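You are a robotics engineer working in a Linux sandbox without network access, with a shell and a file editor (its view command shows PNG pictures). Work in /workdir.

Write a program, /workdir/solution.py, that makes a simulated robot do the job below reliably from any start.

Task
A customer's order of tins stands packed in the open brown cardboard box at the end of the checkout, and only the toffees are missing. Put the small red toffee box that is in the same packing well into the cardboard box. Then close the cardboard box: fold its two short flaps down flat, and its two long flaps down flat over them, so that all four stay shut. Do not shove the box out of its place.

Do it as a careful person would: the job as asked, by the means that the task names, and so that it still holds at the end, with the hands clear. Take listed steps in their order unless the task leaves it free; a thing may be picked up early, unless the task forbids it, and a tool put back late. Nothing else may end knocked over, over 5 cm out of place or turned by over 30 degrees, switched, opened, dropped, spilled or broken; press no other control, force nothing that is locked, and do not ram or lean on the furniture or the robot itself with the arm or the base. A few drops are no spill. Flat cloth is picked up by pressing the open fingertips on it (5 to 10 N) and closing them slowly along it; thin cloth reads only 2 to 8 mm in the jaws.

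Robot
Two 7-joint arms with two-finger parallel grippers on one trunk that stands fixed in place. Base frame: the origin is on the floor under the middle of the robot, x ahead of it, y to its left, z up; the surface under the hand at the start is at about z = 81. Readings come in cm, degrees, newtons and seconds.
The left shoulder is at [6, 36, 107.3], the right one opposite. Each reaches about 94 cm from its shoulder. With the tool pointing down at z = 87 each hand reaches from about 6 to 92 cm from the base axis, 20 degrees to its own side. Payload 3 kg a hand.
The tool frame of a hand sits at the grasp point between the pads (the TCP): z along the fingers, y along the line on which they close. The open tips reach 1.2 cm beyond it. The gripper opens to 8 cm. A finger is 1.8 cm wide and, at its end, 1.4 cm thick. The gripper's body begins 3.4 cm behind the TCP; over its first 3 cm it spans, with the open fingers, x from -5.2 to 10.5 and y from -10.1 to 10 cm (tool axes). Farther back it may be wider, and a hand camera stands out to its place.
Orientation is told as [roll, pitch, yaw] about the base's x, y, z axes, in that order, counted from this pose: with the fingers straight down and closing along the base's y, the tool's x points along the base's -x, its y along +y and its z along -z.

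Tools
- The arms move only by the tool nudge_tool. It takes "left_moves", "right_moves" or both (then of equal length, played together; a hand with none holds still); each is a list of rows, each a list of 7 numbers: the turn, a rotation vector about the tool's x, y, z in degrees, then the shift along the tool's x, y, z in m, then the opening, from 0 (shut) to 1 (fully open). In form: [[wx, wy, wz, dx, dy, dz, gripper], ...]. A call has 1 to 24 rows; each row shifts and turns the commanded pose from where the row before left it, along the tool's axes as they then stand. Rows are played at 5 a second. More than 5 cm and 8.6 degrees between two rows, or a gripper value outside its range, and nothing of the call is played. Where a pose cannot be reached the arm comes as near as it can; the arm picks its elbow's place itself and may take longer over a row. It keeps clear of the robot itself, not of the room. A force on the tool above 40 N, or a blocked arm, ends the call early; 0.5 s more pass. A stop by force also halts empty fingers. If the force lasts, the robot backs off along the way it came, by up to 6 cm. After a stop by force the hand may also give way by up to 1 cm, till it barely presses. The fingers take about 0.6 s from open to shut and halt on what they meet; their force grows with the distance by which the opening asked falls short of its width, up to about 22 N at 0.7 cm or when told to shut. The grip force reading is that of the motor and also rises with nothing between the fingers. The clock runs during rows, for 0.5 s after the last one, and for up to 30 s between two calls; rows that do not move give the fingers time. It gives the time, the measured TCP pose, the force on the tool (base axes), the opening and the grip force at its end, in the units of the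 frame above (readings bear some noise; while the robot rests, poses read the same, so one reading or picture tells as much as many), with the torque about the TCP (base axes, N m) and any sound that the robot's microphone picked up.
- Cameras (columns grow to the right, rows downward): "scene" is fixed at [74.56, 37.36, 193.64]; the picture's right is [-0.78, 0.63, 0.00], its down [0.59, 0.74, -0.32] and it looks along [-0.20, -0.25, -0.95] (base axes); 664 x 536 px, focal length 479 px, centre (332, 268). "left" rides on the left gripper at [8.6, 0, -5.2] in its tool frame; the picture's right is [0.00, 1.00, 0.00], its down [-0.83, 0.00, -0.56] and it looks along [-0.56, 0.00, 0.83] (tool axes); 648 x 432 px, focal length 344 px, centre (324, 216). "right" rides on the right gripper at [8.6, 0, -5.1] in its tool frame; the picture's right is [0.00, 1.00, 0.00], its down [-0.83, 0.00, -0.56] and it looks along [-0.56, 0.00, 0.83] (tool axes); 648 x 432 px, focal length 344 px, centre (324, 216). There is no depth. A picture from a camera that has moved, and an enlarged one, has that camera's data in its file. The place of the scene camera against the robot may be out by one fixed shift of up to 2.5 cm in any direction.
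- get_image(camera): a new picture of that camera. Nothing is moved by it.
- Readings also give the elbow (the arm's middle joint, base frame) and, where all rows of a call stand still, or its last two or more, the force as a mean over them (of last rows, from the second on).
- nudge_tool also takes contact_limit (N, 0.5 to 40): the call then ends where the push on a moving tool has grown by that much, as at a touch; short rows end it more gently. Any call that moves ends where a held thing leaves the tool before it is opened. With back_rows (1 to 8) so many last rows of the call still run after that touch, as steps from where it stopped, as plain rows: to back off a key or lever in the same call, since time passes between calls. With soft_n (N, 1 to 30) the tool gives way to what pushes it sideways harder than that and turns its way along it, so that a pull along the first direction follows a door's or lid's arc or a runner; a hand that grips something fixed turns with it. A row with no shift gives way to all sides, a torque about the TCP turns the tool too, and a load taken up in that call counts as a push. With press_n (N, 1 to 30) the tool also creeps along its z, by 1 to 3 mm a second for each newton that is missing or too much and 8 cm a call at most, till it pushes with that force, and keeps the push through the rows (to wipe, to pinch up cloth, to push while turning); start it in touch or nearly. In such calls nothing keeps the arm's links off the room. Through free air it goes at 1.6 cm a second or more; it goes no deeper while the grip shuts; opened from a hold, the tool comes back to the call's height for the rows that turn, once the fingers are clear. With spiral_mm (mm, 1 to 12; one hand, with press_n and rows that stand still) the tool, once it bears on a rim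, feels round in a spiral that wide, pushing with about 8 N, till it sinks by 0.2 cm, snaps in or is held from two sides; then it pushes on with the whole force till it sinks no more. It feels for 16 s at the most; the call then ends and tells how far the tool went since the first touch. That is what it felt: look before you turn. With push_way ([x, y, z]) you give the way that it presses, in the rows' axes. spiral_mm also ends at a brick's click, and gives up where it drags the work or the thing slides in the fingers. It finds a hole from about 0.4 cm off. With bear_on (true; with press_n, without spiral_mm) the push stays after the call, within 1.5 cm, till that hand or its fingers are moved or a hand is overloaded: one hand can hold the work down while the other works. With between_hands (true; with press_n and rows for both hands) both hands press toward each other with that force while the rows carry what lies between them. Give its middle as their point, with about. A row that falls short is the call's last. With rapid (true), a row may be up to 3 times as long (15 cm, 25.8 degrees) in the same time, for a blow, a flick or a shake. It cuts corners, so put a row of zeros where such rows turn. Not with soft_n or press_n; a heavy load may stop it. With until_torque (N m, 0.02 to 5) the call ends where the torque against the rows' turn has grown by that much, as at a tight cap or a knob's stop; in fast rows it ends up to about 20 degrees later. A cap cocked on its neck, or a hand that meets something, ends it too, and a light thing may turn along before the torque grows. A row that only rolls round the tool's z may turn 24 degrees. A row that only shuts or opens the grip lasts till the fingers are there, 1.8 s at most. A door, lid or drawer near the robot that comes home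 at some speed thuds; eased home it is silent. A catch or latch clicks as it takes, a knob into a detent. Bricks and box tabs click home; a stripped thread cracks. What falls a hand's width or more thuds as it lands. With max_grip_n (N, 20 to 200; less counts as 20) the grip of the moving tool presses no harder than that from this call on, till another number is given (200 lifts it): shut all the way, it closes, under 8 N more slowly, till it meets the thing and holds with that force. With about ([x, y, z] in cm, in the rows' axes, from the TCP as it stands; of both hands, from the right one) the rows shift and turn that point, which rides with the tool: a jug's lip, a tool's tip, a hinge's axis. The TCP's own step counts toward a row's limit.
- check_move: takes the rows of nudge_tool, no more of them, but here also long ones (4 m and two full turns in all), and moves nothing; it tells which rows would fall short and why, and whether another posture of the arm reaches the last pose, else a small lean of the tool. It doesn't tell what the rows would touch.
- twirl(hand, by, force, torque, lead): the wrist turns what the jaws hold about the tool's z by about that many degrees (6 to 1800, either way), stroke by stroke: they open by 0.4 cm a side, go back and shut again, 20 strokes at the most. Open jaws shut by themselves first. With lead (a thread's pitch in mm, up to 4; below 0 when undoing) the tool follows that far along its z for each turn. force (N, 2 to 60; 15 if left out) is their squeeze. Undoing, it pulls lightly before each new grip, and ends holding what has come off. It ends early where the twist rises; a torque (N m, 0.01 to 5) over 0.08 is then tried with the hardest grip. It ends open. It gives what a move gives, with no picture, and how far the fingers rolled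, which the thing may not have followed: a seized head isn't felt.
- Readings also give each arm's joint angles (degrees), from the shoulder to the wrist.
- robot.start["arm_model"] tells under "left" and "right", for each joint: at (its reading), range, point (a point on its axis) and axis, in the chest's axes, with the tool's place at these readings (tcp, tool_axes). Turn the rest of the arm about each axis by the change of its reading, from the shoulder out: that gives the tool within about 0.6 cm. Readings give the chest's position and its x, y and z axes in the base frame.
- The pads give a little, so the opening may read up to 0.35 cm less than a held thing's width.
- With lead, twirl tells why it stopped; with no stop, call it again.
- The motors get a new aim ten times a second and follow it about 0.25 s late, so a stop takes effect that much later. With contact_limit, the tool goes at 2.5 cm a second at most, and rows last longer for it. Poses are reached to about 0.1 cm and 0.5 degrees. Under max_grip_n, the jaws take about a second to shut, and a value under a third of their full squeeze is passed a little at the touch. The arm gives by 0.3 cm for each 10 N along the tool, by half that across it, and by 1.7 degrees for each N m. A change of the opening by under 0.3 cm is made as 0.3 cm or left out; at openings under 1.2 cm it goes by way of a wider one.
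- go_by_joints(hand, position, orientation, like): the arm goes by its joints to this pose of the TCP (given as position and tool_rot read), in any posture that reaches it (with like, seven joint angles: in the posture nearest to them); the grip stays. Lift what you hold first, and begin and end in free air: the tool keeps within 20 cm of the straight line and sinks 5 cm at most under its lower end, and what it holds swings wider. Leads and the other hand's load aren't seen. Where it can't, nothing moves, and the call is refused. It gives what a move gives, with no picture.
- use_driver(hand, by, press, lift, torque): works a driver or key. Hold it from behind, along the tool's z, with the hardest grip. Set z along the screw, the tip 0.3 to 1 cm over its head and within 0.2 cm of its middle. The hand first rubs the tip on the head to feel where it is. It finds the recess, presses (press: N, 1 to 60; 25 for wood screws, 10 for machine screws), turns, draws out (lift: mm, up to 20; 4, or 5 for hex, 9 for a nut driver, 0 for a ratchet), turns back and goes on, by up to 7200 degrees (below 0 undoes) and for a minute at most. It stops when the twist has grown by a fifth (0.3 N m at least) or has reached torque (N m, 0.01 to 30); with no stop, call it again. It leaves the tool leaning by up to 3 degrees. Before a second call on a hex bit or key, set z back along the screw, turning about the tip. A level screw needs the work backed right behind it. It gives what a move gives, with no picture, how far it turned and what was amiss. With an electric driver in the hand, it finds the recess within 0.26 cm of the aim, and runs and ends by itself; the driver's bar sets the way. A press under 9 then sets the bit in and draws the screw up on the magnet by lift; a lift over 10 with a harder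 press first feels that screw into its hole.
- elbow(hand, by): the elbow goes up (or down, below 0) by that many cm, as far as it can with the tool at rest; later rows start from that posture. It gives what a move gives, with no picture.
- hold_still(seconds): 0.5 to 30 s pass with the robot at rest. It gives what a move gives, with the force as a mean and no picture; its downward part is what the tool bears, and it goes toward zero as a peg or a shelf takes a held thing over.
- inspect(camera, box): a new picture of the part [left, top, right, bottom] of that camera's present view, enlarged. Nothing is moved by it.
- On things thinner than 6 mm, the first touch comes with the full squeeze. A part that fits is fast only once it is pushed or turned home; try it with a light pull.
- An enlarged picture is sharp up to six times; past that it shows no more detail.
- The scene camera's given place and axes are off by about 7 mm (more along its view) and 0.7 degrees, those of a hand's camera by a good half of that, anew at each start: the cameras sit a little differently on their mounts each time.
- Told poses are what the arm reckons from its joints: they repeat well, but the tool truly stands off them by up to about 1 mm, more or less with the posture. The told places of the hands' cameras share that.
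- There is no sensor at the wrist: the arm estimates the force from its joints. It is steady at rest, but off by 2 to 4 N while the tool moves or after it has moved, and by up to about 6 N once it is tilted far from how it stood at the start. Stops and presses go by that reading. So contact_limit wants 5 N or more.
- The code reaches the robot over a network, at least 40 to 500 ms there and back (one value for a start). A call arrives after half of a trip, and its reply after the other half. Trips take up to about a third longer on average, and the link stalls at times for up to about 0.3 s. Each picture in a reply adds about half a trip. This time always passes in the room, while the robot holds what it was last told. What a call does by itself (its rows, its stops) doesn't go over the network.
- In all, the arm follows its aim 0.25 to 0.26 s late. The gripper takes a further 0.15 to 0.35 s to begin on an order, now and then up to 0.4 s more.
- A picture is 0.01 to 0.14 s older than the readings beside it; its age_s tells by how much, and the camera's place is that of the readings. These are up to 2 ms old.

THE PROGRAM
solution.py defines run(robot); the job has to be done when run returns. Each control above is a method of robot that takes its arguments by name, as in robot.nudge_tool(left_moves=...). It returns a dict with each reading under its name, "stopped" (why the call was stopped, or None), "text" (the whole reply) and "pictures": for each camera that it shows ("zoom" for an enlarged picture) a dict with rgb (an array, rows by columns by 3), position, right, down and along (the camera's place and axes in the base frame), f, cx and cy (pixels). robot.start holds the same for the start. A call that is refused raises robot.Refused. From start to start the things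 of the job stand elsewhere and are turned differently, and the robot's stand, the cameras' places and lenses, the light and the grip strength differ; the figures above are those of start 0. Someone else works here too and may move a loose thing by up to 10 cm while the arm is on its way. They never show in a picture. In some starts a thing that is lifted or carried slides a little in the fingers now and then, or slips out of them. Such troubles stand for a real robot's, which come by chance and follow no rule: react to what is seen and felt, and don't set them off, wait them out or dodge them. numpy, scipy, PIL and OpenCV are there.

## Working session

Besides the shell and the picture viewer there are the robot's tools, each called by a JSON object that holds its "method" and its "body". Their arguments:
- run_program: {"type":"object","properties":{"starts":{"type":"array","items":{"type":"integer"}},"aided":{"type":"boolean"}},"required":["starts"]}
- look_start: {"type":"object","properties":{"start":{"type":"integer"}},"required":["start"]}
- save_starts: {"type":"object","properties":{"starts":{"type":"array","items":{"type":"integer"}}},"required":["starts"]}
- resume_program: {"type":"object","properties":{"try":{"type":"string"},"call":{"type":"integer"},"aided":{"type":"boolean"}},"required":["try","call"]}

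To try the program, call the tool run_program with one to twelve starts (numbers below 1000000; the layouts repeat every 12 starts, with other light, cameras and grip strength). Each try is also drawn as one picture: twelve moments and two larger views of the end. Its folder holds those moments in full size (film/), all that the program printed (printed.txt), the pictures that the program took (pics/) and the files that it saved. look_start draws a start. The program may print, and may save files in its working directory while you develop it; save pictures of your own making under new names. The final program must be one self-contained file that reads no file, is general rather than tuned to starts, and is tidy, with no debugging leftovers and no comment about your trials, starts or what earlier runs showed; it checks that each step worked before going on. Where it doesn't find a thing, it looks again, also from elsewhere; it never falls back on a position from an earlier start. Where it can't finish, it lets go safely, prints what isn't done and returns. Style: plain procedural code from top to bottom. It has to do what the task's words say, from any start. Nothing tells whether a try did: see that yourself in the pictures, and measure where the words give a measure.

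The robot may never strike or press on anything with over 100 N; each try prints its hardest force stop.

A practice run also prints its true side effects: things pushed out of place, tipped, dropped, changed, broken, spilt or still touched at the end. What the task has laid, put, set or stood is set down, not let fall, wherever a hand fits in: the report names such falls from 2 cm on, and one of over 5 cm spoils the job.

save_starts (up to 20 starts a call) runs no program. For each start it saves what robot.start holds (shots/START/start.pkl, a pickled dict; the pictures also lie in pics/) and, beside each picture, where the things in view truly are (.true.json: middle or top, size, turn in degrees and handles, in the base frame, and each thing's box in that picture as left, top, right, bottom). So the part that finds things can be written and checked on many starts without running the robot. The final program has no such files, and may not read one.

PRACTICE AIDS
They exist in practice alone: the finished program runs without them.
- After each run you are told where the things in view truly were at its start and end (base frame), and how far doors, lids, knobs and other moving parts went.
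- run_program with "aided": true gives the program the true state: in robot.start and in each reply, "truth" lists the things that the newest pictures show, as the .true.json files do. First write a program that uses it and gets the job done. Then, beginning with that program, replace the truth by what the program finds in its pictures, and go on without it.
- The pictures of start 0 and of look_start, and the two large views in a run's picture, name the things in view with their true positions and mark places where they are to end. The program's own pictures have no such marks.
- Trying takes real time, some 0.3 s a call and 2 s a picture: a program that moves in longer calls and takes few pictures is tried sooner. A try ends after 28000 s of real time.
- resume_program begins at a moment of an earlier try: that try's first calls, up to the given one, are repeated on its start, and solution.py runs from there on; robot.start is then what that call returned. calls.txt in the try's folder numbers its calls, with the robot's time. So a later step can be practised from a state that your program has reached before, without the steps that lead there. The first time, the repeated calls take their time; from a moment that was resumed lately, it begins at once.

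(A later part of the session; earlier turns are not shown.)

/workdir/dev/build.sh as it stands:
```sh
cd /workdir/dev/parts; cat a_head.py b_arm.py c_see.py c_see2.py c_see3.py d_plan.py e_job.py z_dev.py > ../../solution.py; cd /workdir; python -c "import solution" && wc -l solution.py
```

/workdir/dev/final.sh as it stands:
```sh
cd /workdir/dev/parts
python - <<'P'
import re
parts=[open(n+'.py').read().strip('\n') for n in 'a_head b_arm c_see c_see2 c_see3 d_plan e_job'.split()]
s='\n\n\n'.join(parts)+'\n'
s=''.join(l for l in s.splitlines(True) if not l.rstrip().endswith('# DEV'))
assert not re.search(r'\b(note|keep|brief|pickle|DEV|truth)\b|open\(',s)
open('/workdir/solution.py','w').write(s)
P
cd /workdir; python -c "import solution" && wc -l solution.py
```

```bash
cd /workdir && cat dev/parts/e_job.py dev/parts/z_dev.py; cat runs/032_start67/calls.txt | head -50
```

```text
# ---------------------------------------------------------------- looking round

def park(job):
    for hand in HANDS:
        bring(job, hand, PARKED)


def peer(job, point):
    """A list with one picture from straight above the point, or an empty one if no hand gets there."""
    plan = max((plan_lookout(job, hand, point) for hand in HANDS), key=lambda plan: plan['score'])
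    note(job, 'peer', None, point[:2], brief(plan))  # DEV
    if plan['room'] < 2:
        return []
    bring(job, plan['hand'], plan['joints'])
    view = photograph(job, plan['hand'])
    keep(job, 'peer')  # DEV
    park(job)
    return [view]


def survey(job):
    """Park the arms and find the carton and its flaps anew, if need be with pictures from other places."""
    park(job)
    views = [photograph(job, name) for name in ('scene', *HANDS)]
    keep(job, 'survey')  # DEV
    for lookout in (None, (60, 15), (50, -20), (50, 45)):
        views += peer(job, lookout) if lookout else []
        masks = [card_mask(view) for view in views]
        guesses = [guess_carton(view, mask) for view, mask in zip(views, masks)
                   if view['along'][2] < -0.85 and mask.any()]
        if job['carton'] is not None:
            guesses = [job['carton']] + [np.r_[guess[:3], job['carton'][3:]] for guess in guesses]
        for guess in guesses:
            carton, shifts, share = fit_carton(views, masks, guess)
            note(job, 'survey', None, carton, round(share, 2))  # DEV
            if share > 0.7:
                job['carton'] = carton
                job['views'] = [{**view, 'position': view['position'] + shift} for view, shift in zip(views, shifts)]
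                return
    raise Unfinished('the cardboard box cannot be made out')


def locate_toffees(job):
    """The toffee box as the last survey shows it, or else as it shows from above the carton or from round about.

    Unless it still stands untouched beside the carton, it gets a second look, from straight above.
    """
    carton, views = job['carton'], list(job['views'])
    for offset in (None, (0, 0), (-5, -30), (-5, 30), (-25, 0)):
        views += peer(job, carton[:2] + turn(UP, carton[2])[:2, :2] @ offset) if offset else []
        toffees = find_toffees(views, carton, STANCES)
        if toffees and (job['holds'] or has_fallen(toffees) or in_carton(carton, toffees['top'])):
            note(job, 'first look', None, toffees)  # DEV
            toffees = find_toffees(views + peer(job, toffees['top']), carton, STANCES) or toffees
        note(job, 'toffees', None, toffees)  # DEV
        if toffees:
            return toffees
    raise Unfinished('the toffee box is nowhere to be seen')


# ---------------------------------------------------------------- the flaps

def best_swing(job, k, goal):
    return max((plan_swing(job, hand, k, goal) for hand in HANDS), key=lambda plan: plan['score'])


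def swing(job, k, goal, plan):
    """Push a flap round to the goal, feeling for its stop if it is to shut, and look at the outcome."""
    hand, positions, rotations = plan['hand'], plan['positions'], plan['rotations']
    note(job, f'swing {k} {goal}', None, brief(plan))  # DEV
    if plan['room'] < 0:
        raise Unfinished(f'no arm has room to push the {FLAP_NAMES[k]} flap')
    bring(job, hand, plan['joints'])
    stopped = move(job, hand, positions[:-6], rotations[:-6], contact_limit=9)
    if not stopped and goal == SHUT:
        stopped = move(job, hand, [positions[-6], positions[-6] - UP], [rotations[-6]] * 2, step=0.2, contact_limit=7)
    elif not stopped:
        stopped = move(job, hand, positions[-6:-5], rotations[-6:-5], contact_limit=9)
    distances = np.linalg.norm(positions[:-5] - tool_pose(job, hand)[0], axis=1)
    note(job, ' arc', hand, tool_pose(job, hand)[0] - positions[-6])  # DEV
    if stopped or goal != SHUT:
        job['carton'] = with_flap(job['carton'], k, plan['angles'][np.argmin(distances)])
    if distances[-1] > 1.5:
        retrace(job, hand, positions[:-5], rotations[:-5])
    else:
        retrace(job, hand, positions[:-7:-1], rotations[:-7:-1])
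    survey(job)


def bend_aside(job, k, angle):
    for _ in range(3):
        swing(job, k, angle, best_swing(job, k, angle))
        if job['carton'][3 + k] > angle - 8:
            return
    raise Unfinished(f'the {FLAP_NAMES[k]} flap does not bend out of the way')


def is_shut(job, k):
    return job['carton'][3 + k] < SHUT + 8


def fold(job, k):
    for _ in range(3):
        plan = best_swing(job, k, SHUT)
        side = LEFT if plan['hand'] == 'left' else RIGHT
        if plan['room'] < 0.8 and k == FAR and job['carton'][3 + side] < ASIDE[0] - 8:
            bend_aside(job, side, ASIDE[0])
            plan = best_swing(job, k, SHUT)
        swing(job, k, SHUT, plan)
        if is_shut(job, k):
            return
    raise Unfinished(f'the {FLAP_NAMES[k]} flap does not stay shut')


def close(job, flaps):
    """Fold a pair of flaps down, give the card time to spring back, and fold again whichever did."""
    for k in flaps:
        fold(job, k)
    job['reading'] = job['robot'].hold_still(seconds=3)
    survey(job)
    for k in flaps:
        if not is_shut(job, k):
            fold(job, k)


# ---------------------------------------------------------------- the toffee box

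def wedge_on(job, hand, position, rotation):
    """Get the open fingers down over the box where it lies flat and is as wide as they open. Tells whether they are on.

    One finger dips beside the box and pushes it along as the hand sinks, so that the other comes down at its very edge.
    """
    for side in (1, -1, 1, -1):
        open_wide(job, hand)
        across, corner = side * rotation[:, 1], np.array([0.85, side * 4, TIP])
        edge = (position + rotation @ corner) * [1, 1, 0] + (COUNTER + FLAT[2]) * UP
        # Each step: how far the finger's corner is beside the edge and over it, and the cant of the hand.
        beside, over, cant = np.array([[1.2, 1.0, 6], [1.2, -0.4, 6], [0, -0.4, 6], [0.1, 0, 1.8], [-1.2, -0.4, 1.8]]).T
        rotations = turn(np.cross(UP, across), cant) @ rotation
        positions = edge + beside[:, None] * across + over[:, None] * UP - rotations @ corner
        if move(job, hand, positions[:3], rotations[:3], step=0.4, contact_limit=8):
            return False
        move(job, hand, positions[3:], rotations[3:], step=0.1)
        move(job, hand, [positions[-1]] * 7, [rotations[-1]] * 7, press_n=24, push_way=(-UP @ rotation).tolist())
        note(job, ' wedge', hand)  # DEV
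        position = position - 1.2 * across
        if tool_pose(job, hand)[0][2] < positions[-1][2] - 0.8:
            return not move(job, hand, [position], [rotation], step=0.3)
        move(job, hand, [positions[-1] + 2 * UP], [rotation])
    return False


def grip(job, hand, toffees, position, rotation, sway):
    """From just over the toffee box, take hold of it and lift it a little."""
    if is_flat(toffees):
        astride = wedge_on(job, hand, position, rotation)
    else:
        astride = not move(job, hand, [position, position + sway], [rotation] * 2, contact_limit=7)
    if astride:
        take_hold(job, hand)
    note(job, ' grip', hand)  # DEV
    move(job, hand, [tool_pose(job, hand)[0] + 3 * UP], [rotation], step=0.5)
    note(job, ' up', hand)  # DEV


def pick(job, toffees, plan):
    """Go down, look again, grip the toffee box and lift it. The hand comes back empty if the box is not as expected."""
    hand, positions, rotations = plan['hand'], plan['positions'], plan['rotations']
    bring(job, hand, plan['joints'])
    stopped = move(job, hand, positions[:-4], rotations[:-4], contact_limit=10)
    seen = find_toffees([photograph(job, hand)], job['carton'], [toffees['size']])
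    keep(job, 'near')  # DEV
    note(job, ' near', hand, seen)  # DEV
    if seen and not stopped:
        shift, spin = seen['top'] - toffees['top'], half_turn(seen['yaw'] - toffees['yaw'])
        if is_flat(toffees):   # one of its ends is out of this picture
            shift = dot(shift, rotations[-1][:, 1]) * rotations[-1][:, 1]
        if np.linalg.norm(shift) < 2.5 and abs(spin) < 20:
            share = np.clip(np.arange(DESCENT) - DESCENT + 5, 0, 2) / 2
            positions, rotations = positions + share[:, None] * shift, turn(UP, share * spin) @ rotations
            if not move(job, hand, positions[-4:-1], rotations[-4:-1], contact_limit=7):
                grip(job, hand, toffees, positions[-1], rotations[-1], plan['sway'])
    retrace(job, hand, positions, rotations)
    note(job, ' lifted', hand)  # DEV


def set_down(job, hand, spots):
    """Stand the toffee box on one of the spots and let go. If it meets something on the way, it comes up again."""
    plan = plan_set_down(job, hand, job['holds'][hand], spots)
    note(job, ' set down', None, brief(plan))  # DEV
    if plan['room'] < 0 or travel(job, hand, plan['joints']):
        note(job, ' carry stopped', hand)  # DEV
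        return
    positions, rotations = plan['positions'], plan['rotations']
    if not move(job, hand, positions[:-1], rotations[:-1], contact_limit=10):
        move(job, hand, [positions[-1], positions[-1] - 1.5 * UP], [rotations[-1]] * 2, step=0.3, contact_limit=6)
    note(job, ' set', hand, tool_pose(job, hand)[0] - positions[-1])  # DEV
    if holding(job, hand) and np.linalg.norm(tool_pose(job, hand)[0] - positions[-1]) < 4.5:
        set_grip(job, hand, job['holds'][hand]['release'])
    retrace(job, hand, positions, rotations)


def take_over(job, hand, hold):
    """The other hand holds the flat box out; this one takes it by its end and draws it from between those fingers."""
    giver, side = other(hand), job['arms'][hand]['side']
    plans = {giver: plan_meeting(job, giver, FLAT, turn(UP, 90 * side) @ turn([0, 1, 0], -35), job['holds'][giver]),
             hand: plan_meeting(job, hand, UPRIGHT, turn([1, 0, 0], -55 * side), hold)}
    note(job, ' meet', None, *map(brief, plans.values()))  # DEV
    if min(plan['room'] for plan in plans.values()) < 0:
        raise Unfinished('the hands have no room to pass the toffee box')
    for name in (hand, giver):
        bring(job, name, plans[name]['joints'])
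    set_grip(job, hand, hold['release'])
    job['holds'][hand] = hold
    stops = (move(job, name, plan['positions'], plan['rotations'], contact_limit=9) for name, plan in plans.items())
    if holding(job, giver) and not any(stops) and take_hold(job, hand):
        set_grip(job, giver, 8)
    note(job, ' taken', hand, tool_pose(job, hand)[0] - plans[hand]['positions'][-1])  # DEV
    retrace(job, hand, plans[hand]['positions'], plans[hand]['rotations'])
    note(job, ' drawn', hand)  # DEV
    if check_hold(job, giver):
        raise Unfinished(f'the {hand} hand could not take the toffee box over')
    bring(job, giver, PARKED)


def carry_in(job, toffees, plan):
    """Pick the toffee box up as planned and stand it in the carton, with a look after each try."""
    hand, picker = plan['hand'], plan['pick']['hand']
    job['holds'][picker] = plan['pick']['hold']
    pick(job, toffees, plan['pick'])
    if check_hold(job, picker) and picker != hand:
        take_over(job, hand, plan['hold'])
    for _ in range(3):
        if check_hold(job, hand):
            set_down(job, hand, floor_spots(job['carton']))
        survey(job)
        if not check_hold(job, hand):
            return
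    raise Unfinished('something is in the way inside the carton')


def slide(job, toffees, spot):
    """Slide the toffee box to the spot under the fingertips, or first right the near flap if that is in the way."""
    for slack in (0, 4, 8, 16):
        job['rims'] = rims(job['carton'], toffees, slack)
        plan = max((plan_slide(job, hand, toffees, spot) for hand in HANDS), key=lambda plan: plan['score'])
        if plan['room'] > 0.5:
            break
    hand, positions, rotations = plan['hand'], plan['positions'], plan['rotations']
    note(job, 'slide', None, spot, slack, brief(plan))  # DEV
    if plan['room'] < 0.5 and job['carton'][3 + NEAR] > ASIDE[0] - 8:
        swing(job, NEAR, 0, best_swing(job, NEAR, 0))
        return
    if plan['room'] < -1:
        raise Unfinished('no arm has room to reach the toffee box')
    bring(job, hand, plan['joints'])
    set_grip(job, hand, 4 if is_flat(toffees) else 0)
    if move(job, hand, positions[:DESCENT - 1], rotations[:DESCENT - 1], contact_limit=8):
        retrace(job, hand, positions[:DESCENT], rotations[:DESCENT])
    else:
        move(job, hand, [positions[DESCENT - 1] - UP], [rotations[DESCENT - 1]], step=0.3, contact_limit=6)
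        note(job, ' touch', hand)  # DEV
        level = (tool_pose(job, hand)[0] - positions[DESCENT]) * UP
        move(job, hand, positions[DESCENT:-DESCENT] + level, rotations[DESCENT:-DESCENT], step=0.7,
             press_n=7, push_way=(-UP @ rotations[DESCENT]).tolist())
        note(job, ' slid', hand)  # DEV
        retrace(job, hand, positions[:-DESCENT:-1], rotations[:-DESCENT:-1])
    set_grip(job, hand, 8)
    survey(job)


def pack(job):
    """Get the toffee box into the carton. Each round begins with a look, as it may have slipped or been moved."""
    for _ in range(30):
        toffees, carton = locate_toffees(job), job['carton']
        if in_carton(carton, toffees['top']):
            return
        if job['spot'] is None:
            job['spot'] = spot_beside(carton, toffees['top'])
        job['rims'] = rims(carton, toffees, 0)
        handy = np.linalg.norm((toffees['top'] - job['spot'])[:2]) < 4
        plan = plan_packing(job, toffees) if handy or not is_flat(toffees) else {'room': -np.inf}
        note(job, 'pack', None, brief(plan), plan.get('hold', {}).get('tilt'), brief(plan.get('pick', {})))  # DEV
        if plan['room'] < 0 and handy:
            raise Unfinished('no arm has room to take the toffee box into the carton')
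        if plan['room'] < 0:
            slide(job, toffees, job['spot'])
        elif plan['aside'] > carton[3 + NEAR]:
            bend_aside(job, NEAR, plan['aside'])
        else:
            carry_in(job, toffees, plan)
    raise Unfinished('the toffee box could not be brought into the carton')


# ---------------------------------------------------------------- the job

def let_go(job):
    """Stand what a hand still holds on the counter, and clear the hands."""
    try:
        for hand in HANDS:
            if holding(job, hand):
                set_down(job, hand, job['spot'][None])
        park(job)
    except (Unfinished, job['robot'].Refused) as why:
        print('The hands could not be cleared:', why)


def run(robot):
    job = {'robot': robot, 'reading': robot.start, 'arms': {hand: arm_model(robot.start, hand) for hand in HANDS},
           'opening': {hand: 1.0 for hand in HANDS}, 'holds': {},
           'carton': None, 'views': [], 'tins': [], 'rack': [], 'rims': [], 'spot': None}
    undone = 'packing the toffee box and closing the carton'
    try:
        survey(job)
        job['rack'] = find_rack(job['views'], job['carton'])
        for view in peer(job, job['carton']):
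            job['tins'] = find_tins(view, job['carton'])
        note(job, 'things', None, [b[0] for b in job['rack']], np.array(job['tins']).reshape(-1, 6).round(1).tolist())  # DEV
        pack(job)
        undone = 'closing the carton'
        close(job, (NEAR, FAR))
        close(job, (RIGHT, LEFT))
        print('The toffee box is packed and the carton is shut.')
    except (Unfinished, robot.Refused) as why:
        print(f'Not done: {undone}; {why}.')
        let_go(job)


# ---------------------------------------------------------------- DEV
import pickle
np.set_printoptions(precision=1, suppress=True, linewidth=200)
TRUTH = {}
def true_state(job):
    TRUTH.update({t['name']: t for t in job['reading'].get('truth', [])})
    T = TRUTH
    if 'cardboard box' not in T: return None, None
    b = T['cardboard box']; n = 'sixth cardboard box %s flap'
    try:
        d = np.array(T[n % 'right']['pivot']) - T[n % 'left']['pivot']
        c = np.array([*b['centre'][:2], np.degrees(np.arctan2(d[1], d[0]))] + [T[n % k]['now'] for k in ('left', 'right', 'front', 'back')])
    except KeyError:
        c = None
    return c, T.get('toffee box')
def note(job, tag, hand=None, *more):
    r = job['reading']; c, t = true_state(job)
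    s = f"[{r['t']:.0f}] {tag}"
    if hand: s += f" {hand[0]} {np.array(r[hand + '_position'])} F{np.array(r[hand + '_wrist_force'])} w{r[hand + '_width']}"
    if c is not None and (c.round(0) != job.get('_c', 0)).any(): s += f" | C{c}"; job['_c'] = c.round(0)
    if t and (np.round(t['centre']) != job.get('_t', 0)).any(): s += f" T{t['centre']} y{t['yaw']} t{t['tilt']}"; job['_t'] = np.round(t['centre'])
    if r['stopped']: s += ' STOP:' + r['stopped'][:60]
    for k in r:
        if 'sound' in k or 'heard' in k or 'short' in k: s += f' {k}={r[k]}'
    print(s, *more, file=open('log.txt', 'a'))
def brief(plan): return ' '.join(f"{k}={round(float(v), 1) if not isinstance(v, str) else v}" for k, v in plan.items() if not isinstance(v, dict) and np.ndim(v) == 0)
def keep(job, tag):
    pictures = job.pop('_pics')
    job['_n'] = job.get('_n', 0) + 1
    c, t = true_state(job)
    pickle.dump({'tag': tag, 'pictures': pictures, 'carton': c, 'estimate': job['carton'], 'toffee': t, 'truth': dict(TRUTH), 'reading': {k: v for k, v in job['reading'].items() if k not in ('pictures', 'truth')},
                 'arm_model': job['robot'].start.get('arm_model')}, open(f"keep_{job['_n']:02d}_{tag}.pkl", 'wb'))
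1 2.4 s go_by_joints
2 4.5 s go_by_joints
3 4.7 s get_image
4 5.1 s get_image
5 5.4 s get_image
6 9.0 s go_by_joints
7 9.2 s get_image
8 12.6 s go_by_joints
9 18.9 s go_by_joints
10 27.6 s nudge_tool
11 29.1 s nudge_tool
12 31.7 s nudge_tool
13 34.0 s go_by_joints
14 34.2 s get_image
15 34.6 s get_image
16 34.9 s get_image
17 39.5 s go_by_joints
18 52.5 s nudge_tool
19 52.7 s get_image
20 57.2 s nudge_tool
21 59.3 s nudge_tool
22 63.0 s nudge_tool
23 65.0 s nudge_tool
24 69.7 s nudge_tool
25 71.8 s nudge_tool
26 74.1 s nudge_tool
27 76.8 s hold_still
28 78.4 s nudge_tool
29 79.9 s nudge_tool
30 82.2 s go_by_joints
31 82.4 s get_image
32 82.8 s get_image
33 83.1 s get_image
34 84.9 s nudge_tool
35 87.7 s go_by_joints
36 87.9 s get_image
37 91.1 s go_by_joints
```

```bash
cd /workdir && bash dev/build.sh && cat runs/032_start67/log.txt | cut -c1-220 | tail -30; cat runs/032_start67/printed.txt
```

```text
1238 solution.py
[4] survey | C[64.3 -4.4 -4.   7.   5.   6.   4. ] T[43.3, -30.5, 87.0] y120.0 t0 [64.2 -4.1 -3.7  6.9  6.4  7.7  4.1] 0.91
[4] peer [64.2 -4.1] hand=right score=1.5 room=15.1
[13] things [array([ 49. , -60.8, 102. ]), array([ 49. , -60.8, 129. ]), array([ 48.6, -67.2, 145. ])] [[13.7, 7.0, 87.1, 3.9, 3.8, 5.5], [13.5, -8.9, 87.1, 3.6, 3.8, 5.5], [-12.6, 7.4, 87.1, 3.8, 3.7, 5.5], [-12.8, -8.8
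[13] toffees {'top': array([ 43.3, -30.3,  93. ]), 'yaw': np.float64(-64.83676726051355), 'size': array([ 8. ,  3.2, 12. ]), 'match': np.float64(0.8851748409032739)}
[13] pack hand=right aside=36.0 room=3.2 score=2.6 0 hand=right score=3.0 room=6.5 cant=0.0
[13] swing 0 36.0 hand=right score=2.5 room=3.1
[29]  arc r [ 34.6  -2.2 114.8] F[-0.1 -0.9  0.2] w8.01 | C[64.3 -4.4 -4.  36.5  5.   6.   4. ] [-0.1 -0.   0.1]
[34] survey [64.4 -4.2 -3.7 36.7  6.6  7.1  4.4] 0.89
[34] toffees {'top': array([ 43.3, -30.5,  93. ]), 'yaw': np.float64(114.95022388096453), 'size': array([ 8. ,  3.2, 12. ]), 'match': np.float64(0.8813379074619744)}
[34] pack hand=right aside=36.7 room=3.2 score=2.6 0 hand=right score=3.0 room=6.6 cant=0.0
[52]  near r [ 43.2 -31.6 103. ] F[-0.4 -0.3 -0.5] w8.01 {'top': array([ 43.2, -31.1,  93. ]), 'yaw': np.float64(120.06475767872953), 'size': array([ 8. ,  3.2, 12. ]), 'match': np.float64(0.8576205699370155)}
[63]  grip r [ 43.2 -31.   91.1] F[-0.5 -0.5 -0.1] w3.15 T[43.0, -30.6, 87.0] y120.0 t0
[65]  up r [ 43.2 -31.   94.1] F[-1.7 -1.  -2.7] w3.15 T[42.9, -30.6, 90.0] y121.0 t1
[70]  lifted r [ 43.2 -32.6 133. ] F[ 0.4 -1.  -2.1] w3.15 T[43.0, -32.1, 128.9] y115.0 t0
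[77] DROPPED r [ 43.2 -32.7 129.9] F[0.5 0.4 0.6] w7.98 T[35.3, -19.0, 85.0] y-152.0 t90
[82] survey [64.4 -4.2 -3.7 36.7  6.7  7.1  4.4] 0.89
[85] first look {'top': array([ 35., -18.,  89.]), 'yaw': np.float64(-66.7032570810985), 'size': array([12. ,  3.2,  8. ]), 'match': np.float64(0.7317046312266722)}
[85] peer [ 35. -18.] hand=right score=2.8 room=14.2
[91] toffees {'top': array([ 34.9, -19. ,  89. ]), 'yaw': np.float64(116.12101947811432), 'size': array([12. ,  3.2,  8. ]), 'match': np.float64(0.7309060569532767)}
[91] pack room=-inf None 
[91] slide [ 55.5 -34.4  81. ] 16 hand=right score=-3.1 room=-2.3
Not done: packing the toffee box and closing the carton; no arm has room to reach the toffee box.
```

{"method": "resume_program", "body": {"try": "032_start67", "call": 30, "aided": true}}

```text
start 67: the program ran to its end; ended at 435 s after 113 calls; force stops 0; side effects: none; picture: runs/037_start67/film.png
truly, at the start (base frame, cm): toffee box middle [43.3, -30.5, 87.0], turned 120.0 degrees; cardboard box middle [64.3, -4.4, 92.3], turned -4.0 degrees; sixth cardboard box right flap middle [83.6, -5.8, 110.6], turned to 5.0 degrees (shut -90.0, open 60.0); sixth cardboard box left flap middle [44.8, -3.0, 110.5], turned to 7.0 degrees (shut -90.0, open 60.0); sixth cardboard box front flap middle [63.3, -18.8, 111.0], turned to 6.0 degrees (shut -90.0, open 60.0); sixth cardboard box back flap middle [65.3, 9.7, 111.0], turned to 4.0 degrees (shut -90.0, open 60.0); folded carrier middle [49.1, -56.2, 108.9], turned -4.0 degrees; folded carrier middle [48.9, -58.1, 108.9], turned -4.0 degrees
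truly, at the end (base frame, cm): toffee box middle [64.7, -4.1, 85.6], turned -132.0 degrees; cardboard box middle [64.3, -4.4, 92.3], turned -4.0 degrees; sixth cardboard box right flap middle [76.1, -5.2, 103.7], turned to -90.0 degrees (shut -90.0, open 60.0); sixth cardboard box left flap middle [52.5, -3.6, 103.7], turned to -90.0 degrees (shut -90.0, open 60.0); sixth cardboard box front flap middle [63.8, -11.3, 104.2], turned to -90.0 degrees (shut -90.0, open 60.0); sixth cardboard box back flap middle [64.8, 2.5, 104.2], turned to -90.0 degrees (shut -90.0, open 60.0)
truly, parts that move: sixth cardboard box right flap turns from -90 (shut) to 60 (open) degrees: 5 at the start, -90 to 5 on the way, -90 at the end; sixth cardboard box left flap turns from -90 (shut) to 60 (open) degrees: 7 at the start, -90 to 36.6 on the way, -90 at the end; sixth cardboard box front flap turns from -90 (shut) to 60 (open) degrees: 6 at the start, -90 to 6 on the way, -90 at the end; sixth cardboard box back flap turns from -90 (shut) to 60 (open) degrees: 4 at the start, -90 to 4.1 on the way, -90 at the end
The toffee box is packed and the carton is shut.
```

```bash
cd /workdir && cat runs/037_start67/log.txt | cut -c1-200 | head -50; bash dev/final.sh
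```

```text
[82] survey | C[64.3 -4.4 -4.  36.5  5.   6.   4. ] T[35.3, -19.0, 85.0] y-152.0 t90 [64.4 -4.2 -3.7 36.5  6.7  7.7  4.4] 0.91
[82] peer [64.4 -4.2] hand=right score=1.5 room=15.1
[90] things [array([ 48.8, -60.8, 102. ]), array([ 48.8, -60.8, 129. ]), array([ 48.4, -67.2, 145. ])] [[13.4, 7.1, 87.1, 3.9, 4.0, 5.5], [-12.7, 7.4, 87.1, 3.9, 3.9, 5.5], [-12.8, -8.7, 87.1, 3.8, 3.
[90] first look {'top': array([ 35. , -18.1,  89. ]), 'yaw': np.float64(-67.43795771731425), 'size': array([12. ,  3.2,  8. ]), 'match': np.float64(0.7022656384957408)}
[90] peer [ 35.  -18.1] hand=right score=2.8 room=14.2
[95] toffees {'top': array([ 34.9, -19.1,  89. ]), 'yaw': np.float64(116.75471663084075), 'size': array([12. ,  3.2,  8. ]), 'match': np.float64(0.7127151359503533)}
[95] pack room=-inf None 
[95] slide [ 55.4 -34.4  81. ] 16 hand=right score=-1.2 room=-0.6
[95] swing 0 0 hand=right score=1.8 room=2.2
[114]  arc r [ 49.5  -3.2 116.9] F[-0.7 -1.  -0.3] w7.98 | C[64.3 -4.4 -4.   0.1  5.   6.   4. ] [ 0.  0. -0.]
[119] survey [64.3 -4.2 -3.7  1.   6.7  7.8  4.7] 0.92
[119] first look {'top': array([ 35.1, -18.6,  89. ]), 'yaw': np.float64(-63.80670158039352), 'size': array([12. ,  3.2,  8. ]), 'match': np.float64(0.6547945411567911)}
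[119] peer [ 35.1 -18.6] hand=right score=2.8 room=13.9
[126] toffees {'top': array([ 34.9, -19. ,  89. ]), 'yaw': np.float64(-63.56126993144322), 'size': array([12. ,  3.2,  8. ]), 'match': np.float64(0.6934487879172632)}
[126] pack room=-inf None 
[126] slide [ 55.4 -34.4  81. ] 0 hand=right score=0.5 room=1.0
[158]   stop r [ 34.9 -19.   90.3] F[ 0.6 -0.9 -0.2] w0.0 STOP:stopped in row 13 (right hand): the force on the tool change
[158]  touch r [ 34.9 -19.   90.3] F[ 0.6 -0.9 -0.2] w0.0 STOP:stopped in row 13 (right hand): the force on the tool change
[171]  slid r [ 55.2 -34.4  90.3] F[-3.8 -0.2  6.8] w0.0 | C[64.3 -4.4 -4.   0.1  5.   2.2  4. ] T[55.7, -33.8, 84.9] y-152.0 t90
[183] survey [64.2 -4.3 -3.7  0.9  6.8  3.6  5. ] 0.91
[183] first look {'top': array([ 55.6, -33.4,  89. ]), 'yaw': np.float64(114.03582437298073), 'size': array([12. ,  3.2,  8. ]), 'match': np.float64(0.7906164067786384)}
[183] peer [ 55.6 -33.4] hand=right score=2.5 room=15.1
[189] toffees {'top': array([ 55.2, -33.7,  89. ]), 'yaw': np.float64(-62.73520477279398), 'size': array([12. ,  3.2,  8. ]), 'match': np.float64(0.7816373479542137)}
[189] pack hand=right aside=36.0 room=2.3 score=1.9 18 hand=right score=3.1 room=6.5 cant=0.0
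[189] swing 0 36.0 hand=right score=2.5 room=2.9
[208]  arc r [ 34.7  -2.3 114.8] F[1.3 0.  0.2] w8.01 | C[64.3 -4.4 -4.  36.6  5.   2.2  4. ] [-0.   0.1  0. ]
[213] survey [64.4 -4.2 -3.7 36.8  6.6  3.9  4.4] 0.88
[213] first look {'top': array([ 55.5, -33.5,  89. ]), 'yaw': np.float64(116.30199097165743), 'size': array([12. ,  3.2,  8. ]), 'match': np.float64(0.7749309336390118)}
[213] peer [ 55.5 -33.5] hand=right score=2.5 room=15.2
[220] toffees {'top': array([ 55.1, -33.7,  89. ]), 'yaw': np.float64(-61.52585974982954), 'size': array([12. ,  3.2,  8. ]), 'match': np.float64(0.7697798398815686)}
[220] pack hand=right aside=36.8 room=2.2 score=1.9 18 hand=right score=3.1 room=6.5 cant=0.0
[240]  near r [ 55.1 -33.9 100.2] F[-0.5 -1.1  1.5] w8.01 {'top': array([ 55.8, -33.4,  89. ]), 'yaw': np.float64(-61.767862355923306), 'size': array([12. ,  3.2,  8. ]), 'match': np.float64(0.7450899
[252]  grip r [ 55.9 -33.4  87.1] F[-1.4 -1.2  1.3] w3.15
[253]  up r [ 55.9 -33.4  90.1] F[ 0.  -1.2 -2.2] w3.15 T[56.0, -33.7, 88.0] y114.0 t89
[260]  lifted r [ 54.9 -33.9 132.9] F[-0.9 -1.1 -2.3] w3.15 T[55.1, -34.2, 130.8] y167.0 t90
[260]  set down score=2.3 room=2.2
[286]   stop r [64.5 -4.2 87.7] F[ 0.9 -0.3  1. ] w3.15 T[64.7, -4.1, 85.6] y-27.0 t90 STOP:stopped in row 13 (right hand): the force on the tool change
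[286]  set r [64.5 -4.2 87.7] F[ 0.9 -0.3  1. ] w3.15 STOP:stopped in row 13 (right hand): the force on the tool change [0.1 0.  0.1]
[298] survey [64.3 -4.2 -3.7 36.6  6.8  3.9  4.4] 0.88
[301] first look {'top': array([64. , -3.7, 89.6]), 'yaw': np.float64(-3.647751936967206), 'size': array([12. ,  3.2,  8. ]), 'match': np.float64(0.7598351041094209)}
[301] peer [64.  -3.7] hand=right score=1.5 room=14.9
[307] toffees {'top': array([64.3, -4.3, 93.6]), 'yaw': np.float64(-3.7907596375150243), 'size': array([ 8. ,  3.2, 12. ]), 'match': np.float64(0.7001339077707661)}
[307] swing 0 -90.0 hand=right score=1.8 room=2.2
[331]   stop r [ 61.6  -4.  105.2] F[0.3 0.4 1.9] w8.01 | C[ 64.3  -4.4  -4.  -90.    5.    2.2   4. ] STOP:stopped in row 12 (right hand): the force on the tool change heard=thud
[331]  arc r [ 61.6  -4.  105.2] F[0.3 0.4 1.9] w8.01 STOP:stopped in row 12 (right hand): the force on the tool change heard=thud [-0.  0.  0.]
[337] survey [ 64.3  -4.1  -3.8 -90.    6.8   4.1   4.2] 0.91
[337] swing 1 -90.0 hand=right score=1.1 room=2.0
[361]   stop r [ 66.7  -9.7 105.1] F[ 0.  -1.  -0.3] w8.01 | C[ 64.3  -4.4  -4.  -90.  -90.    2.2   4.1] STOP:stopped in row 13 (right hand): the force on the tool change heard=thud
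[361]  arc r [ 66.7  -9.7 105.1] F[ 0.  -1.  -0.3] w8.01 STOP:stopped in row 13 (right hand): the force on the tool change heard=thud [ 0.1 -0.  -0. ]
[369] survey [ 64.3  -4.1  -3.7 -90.  -90.    4.2   3.6] 0.93
1176 solution.py
```

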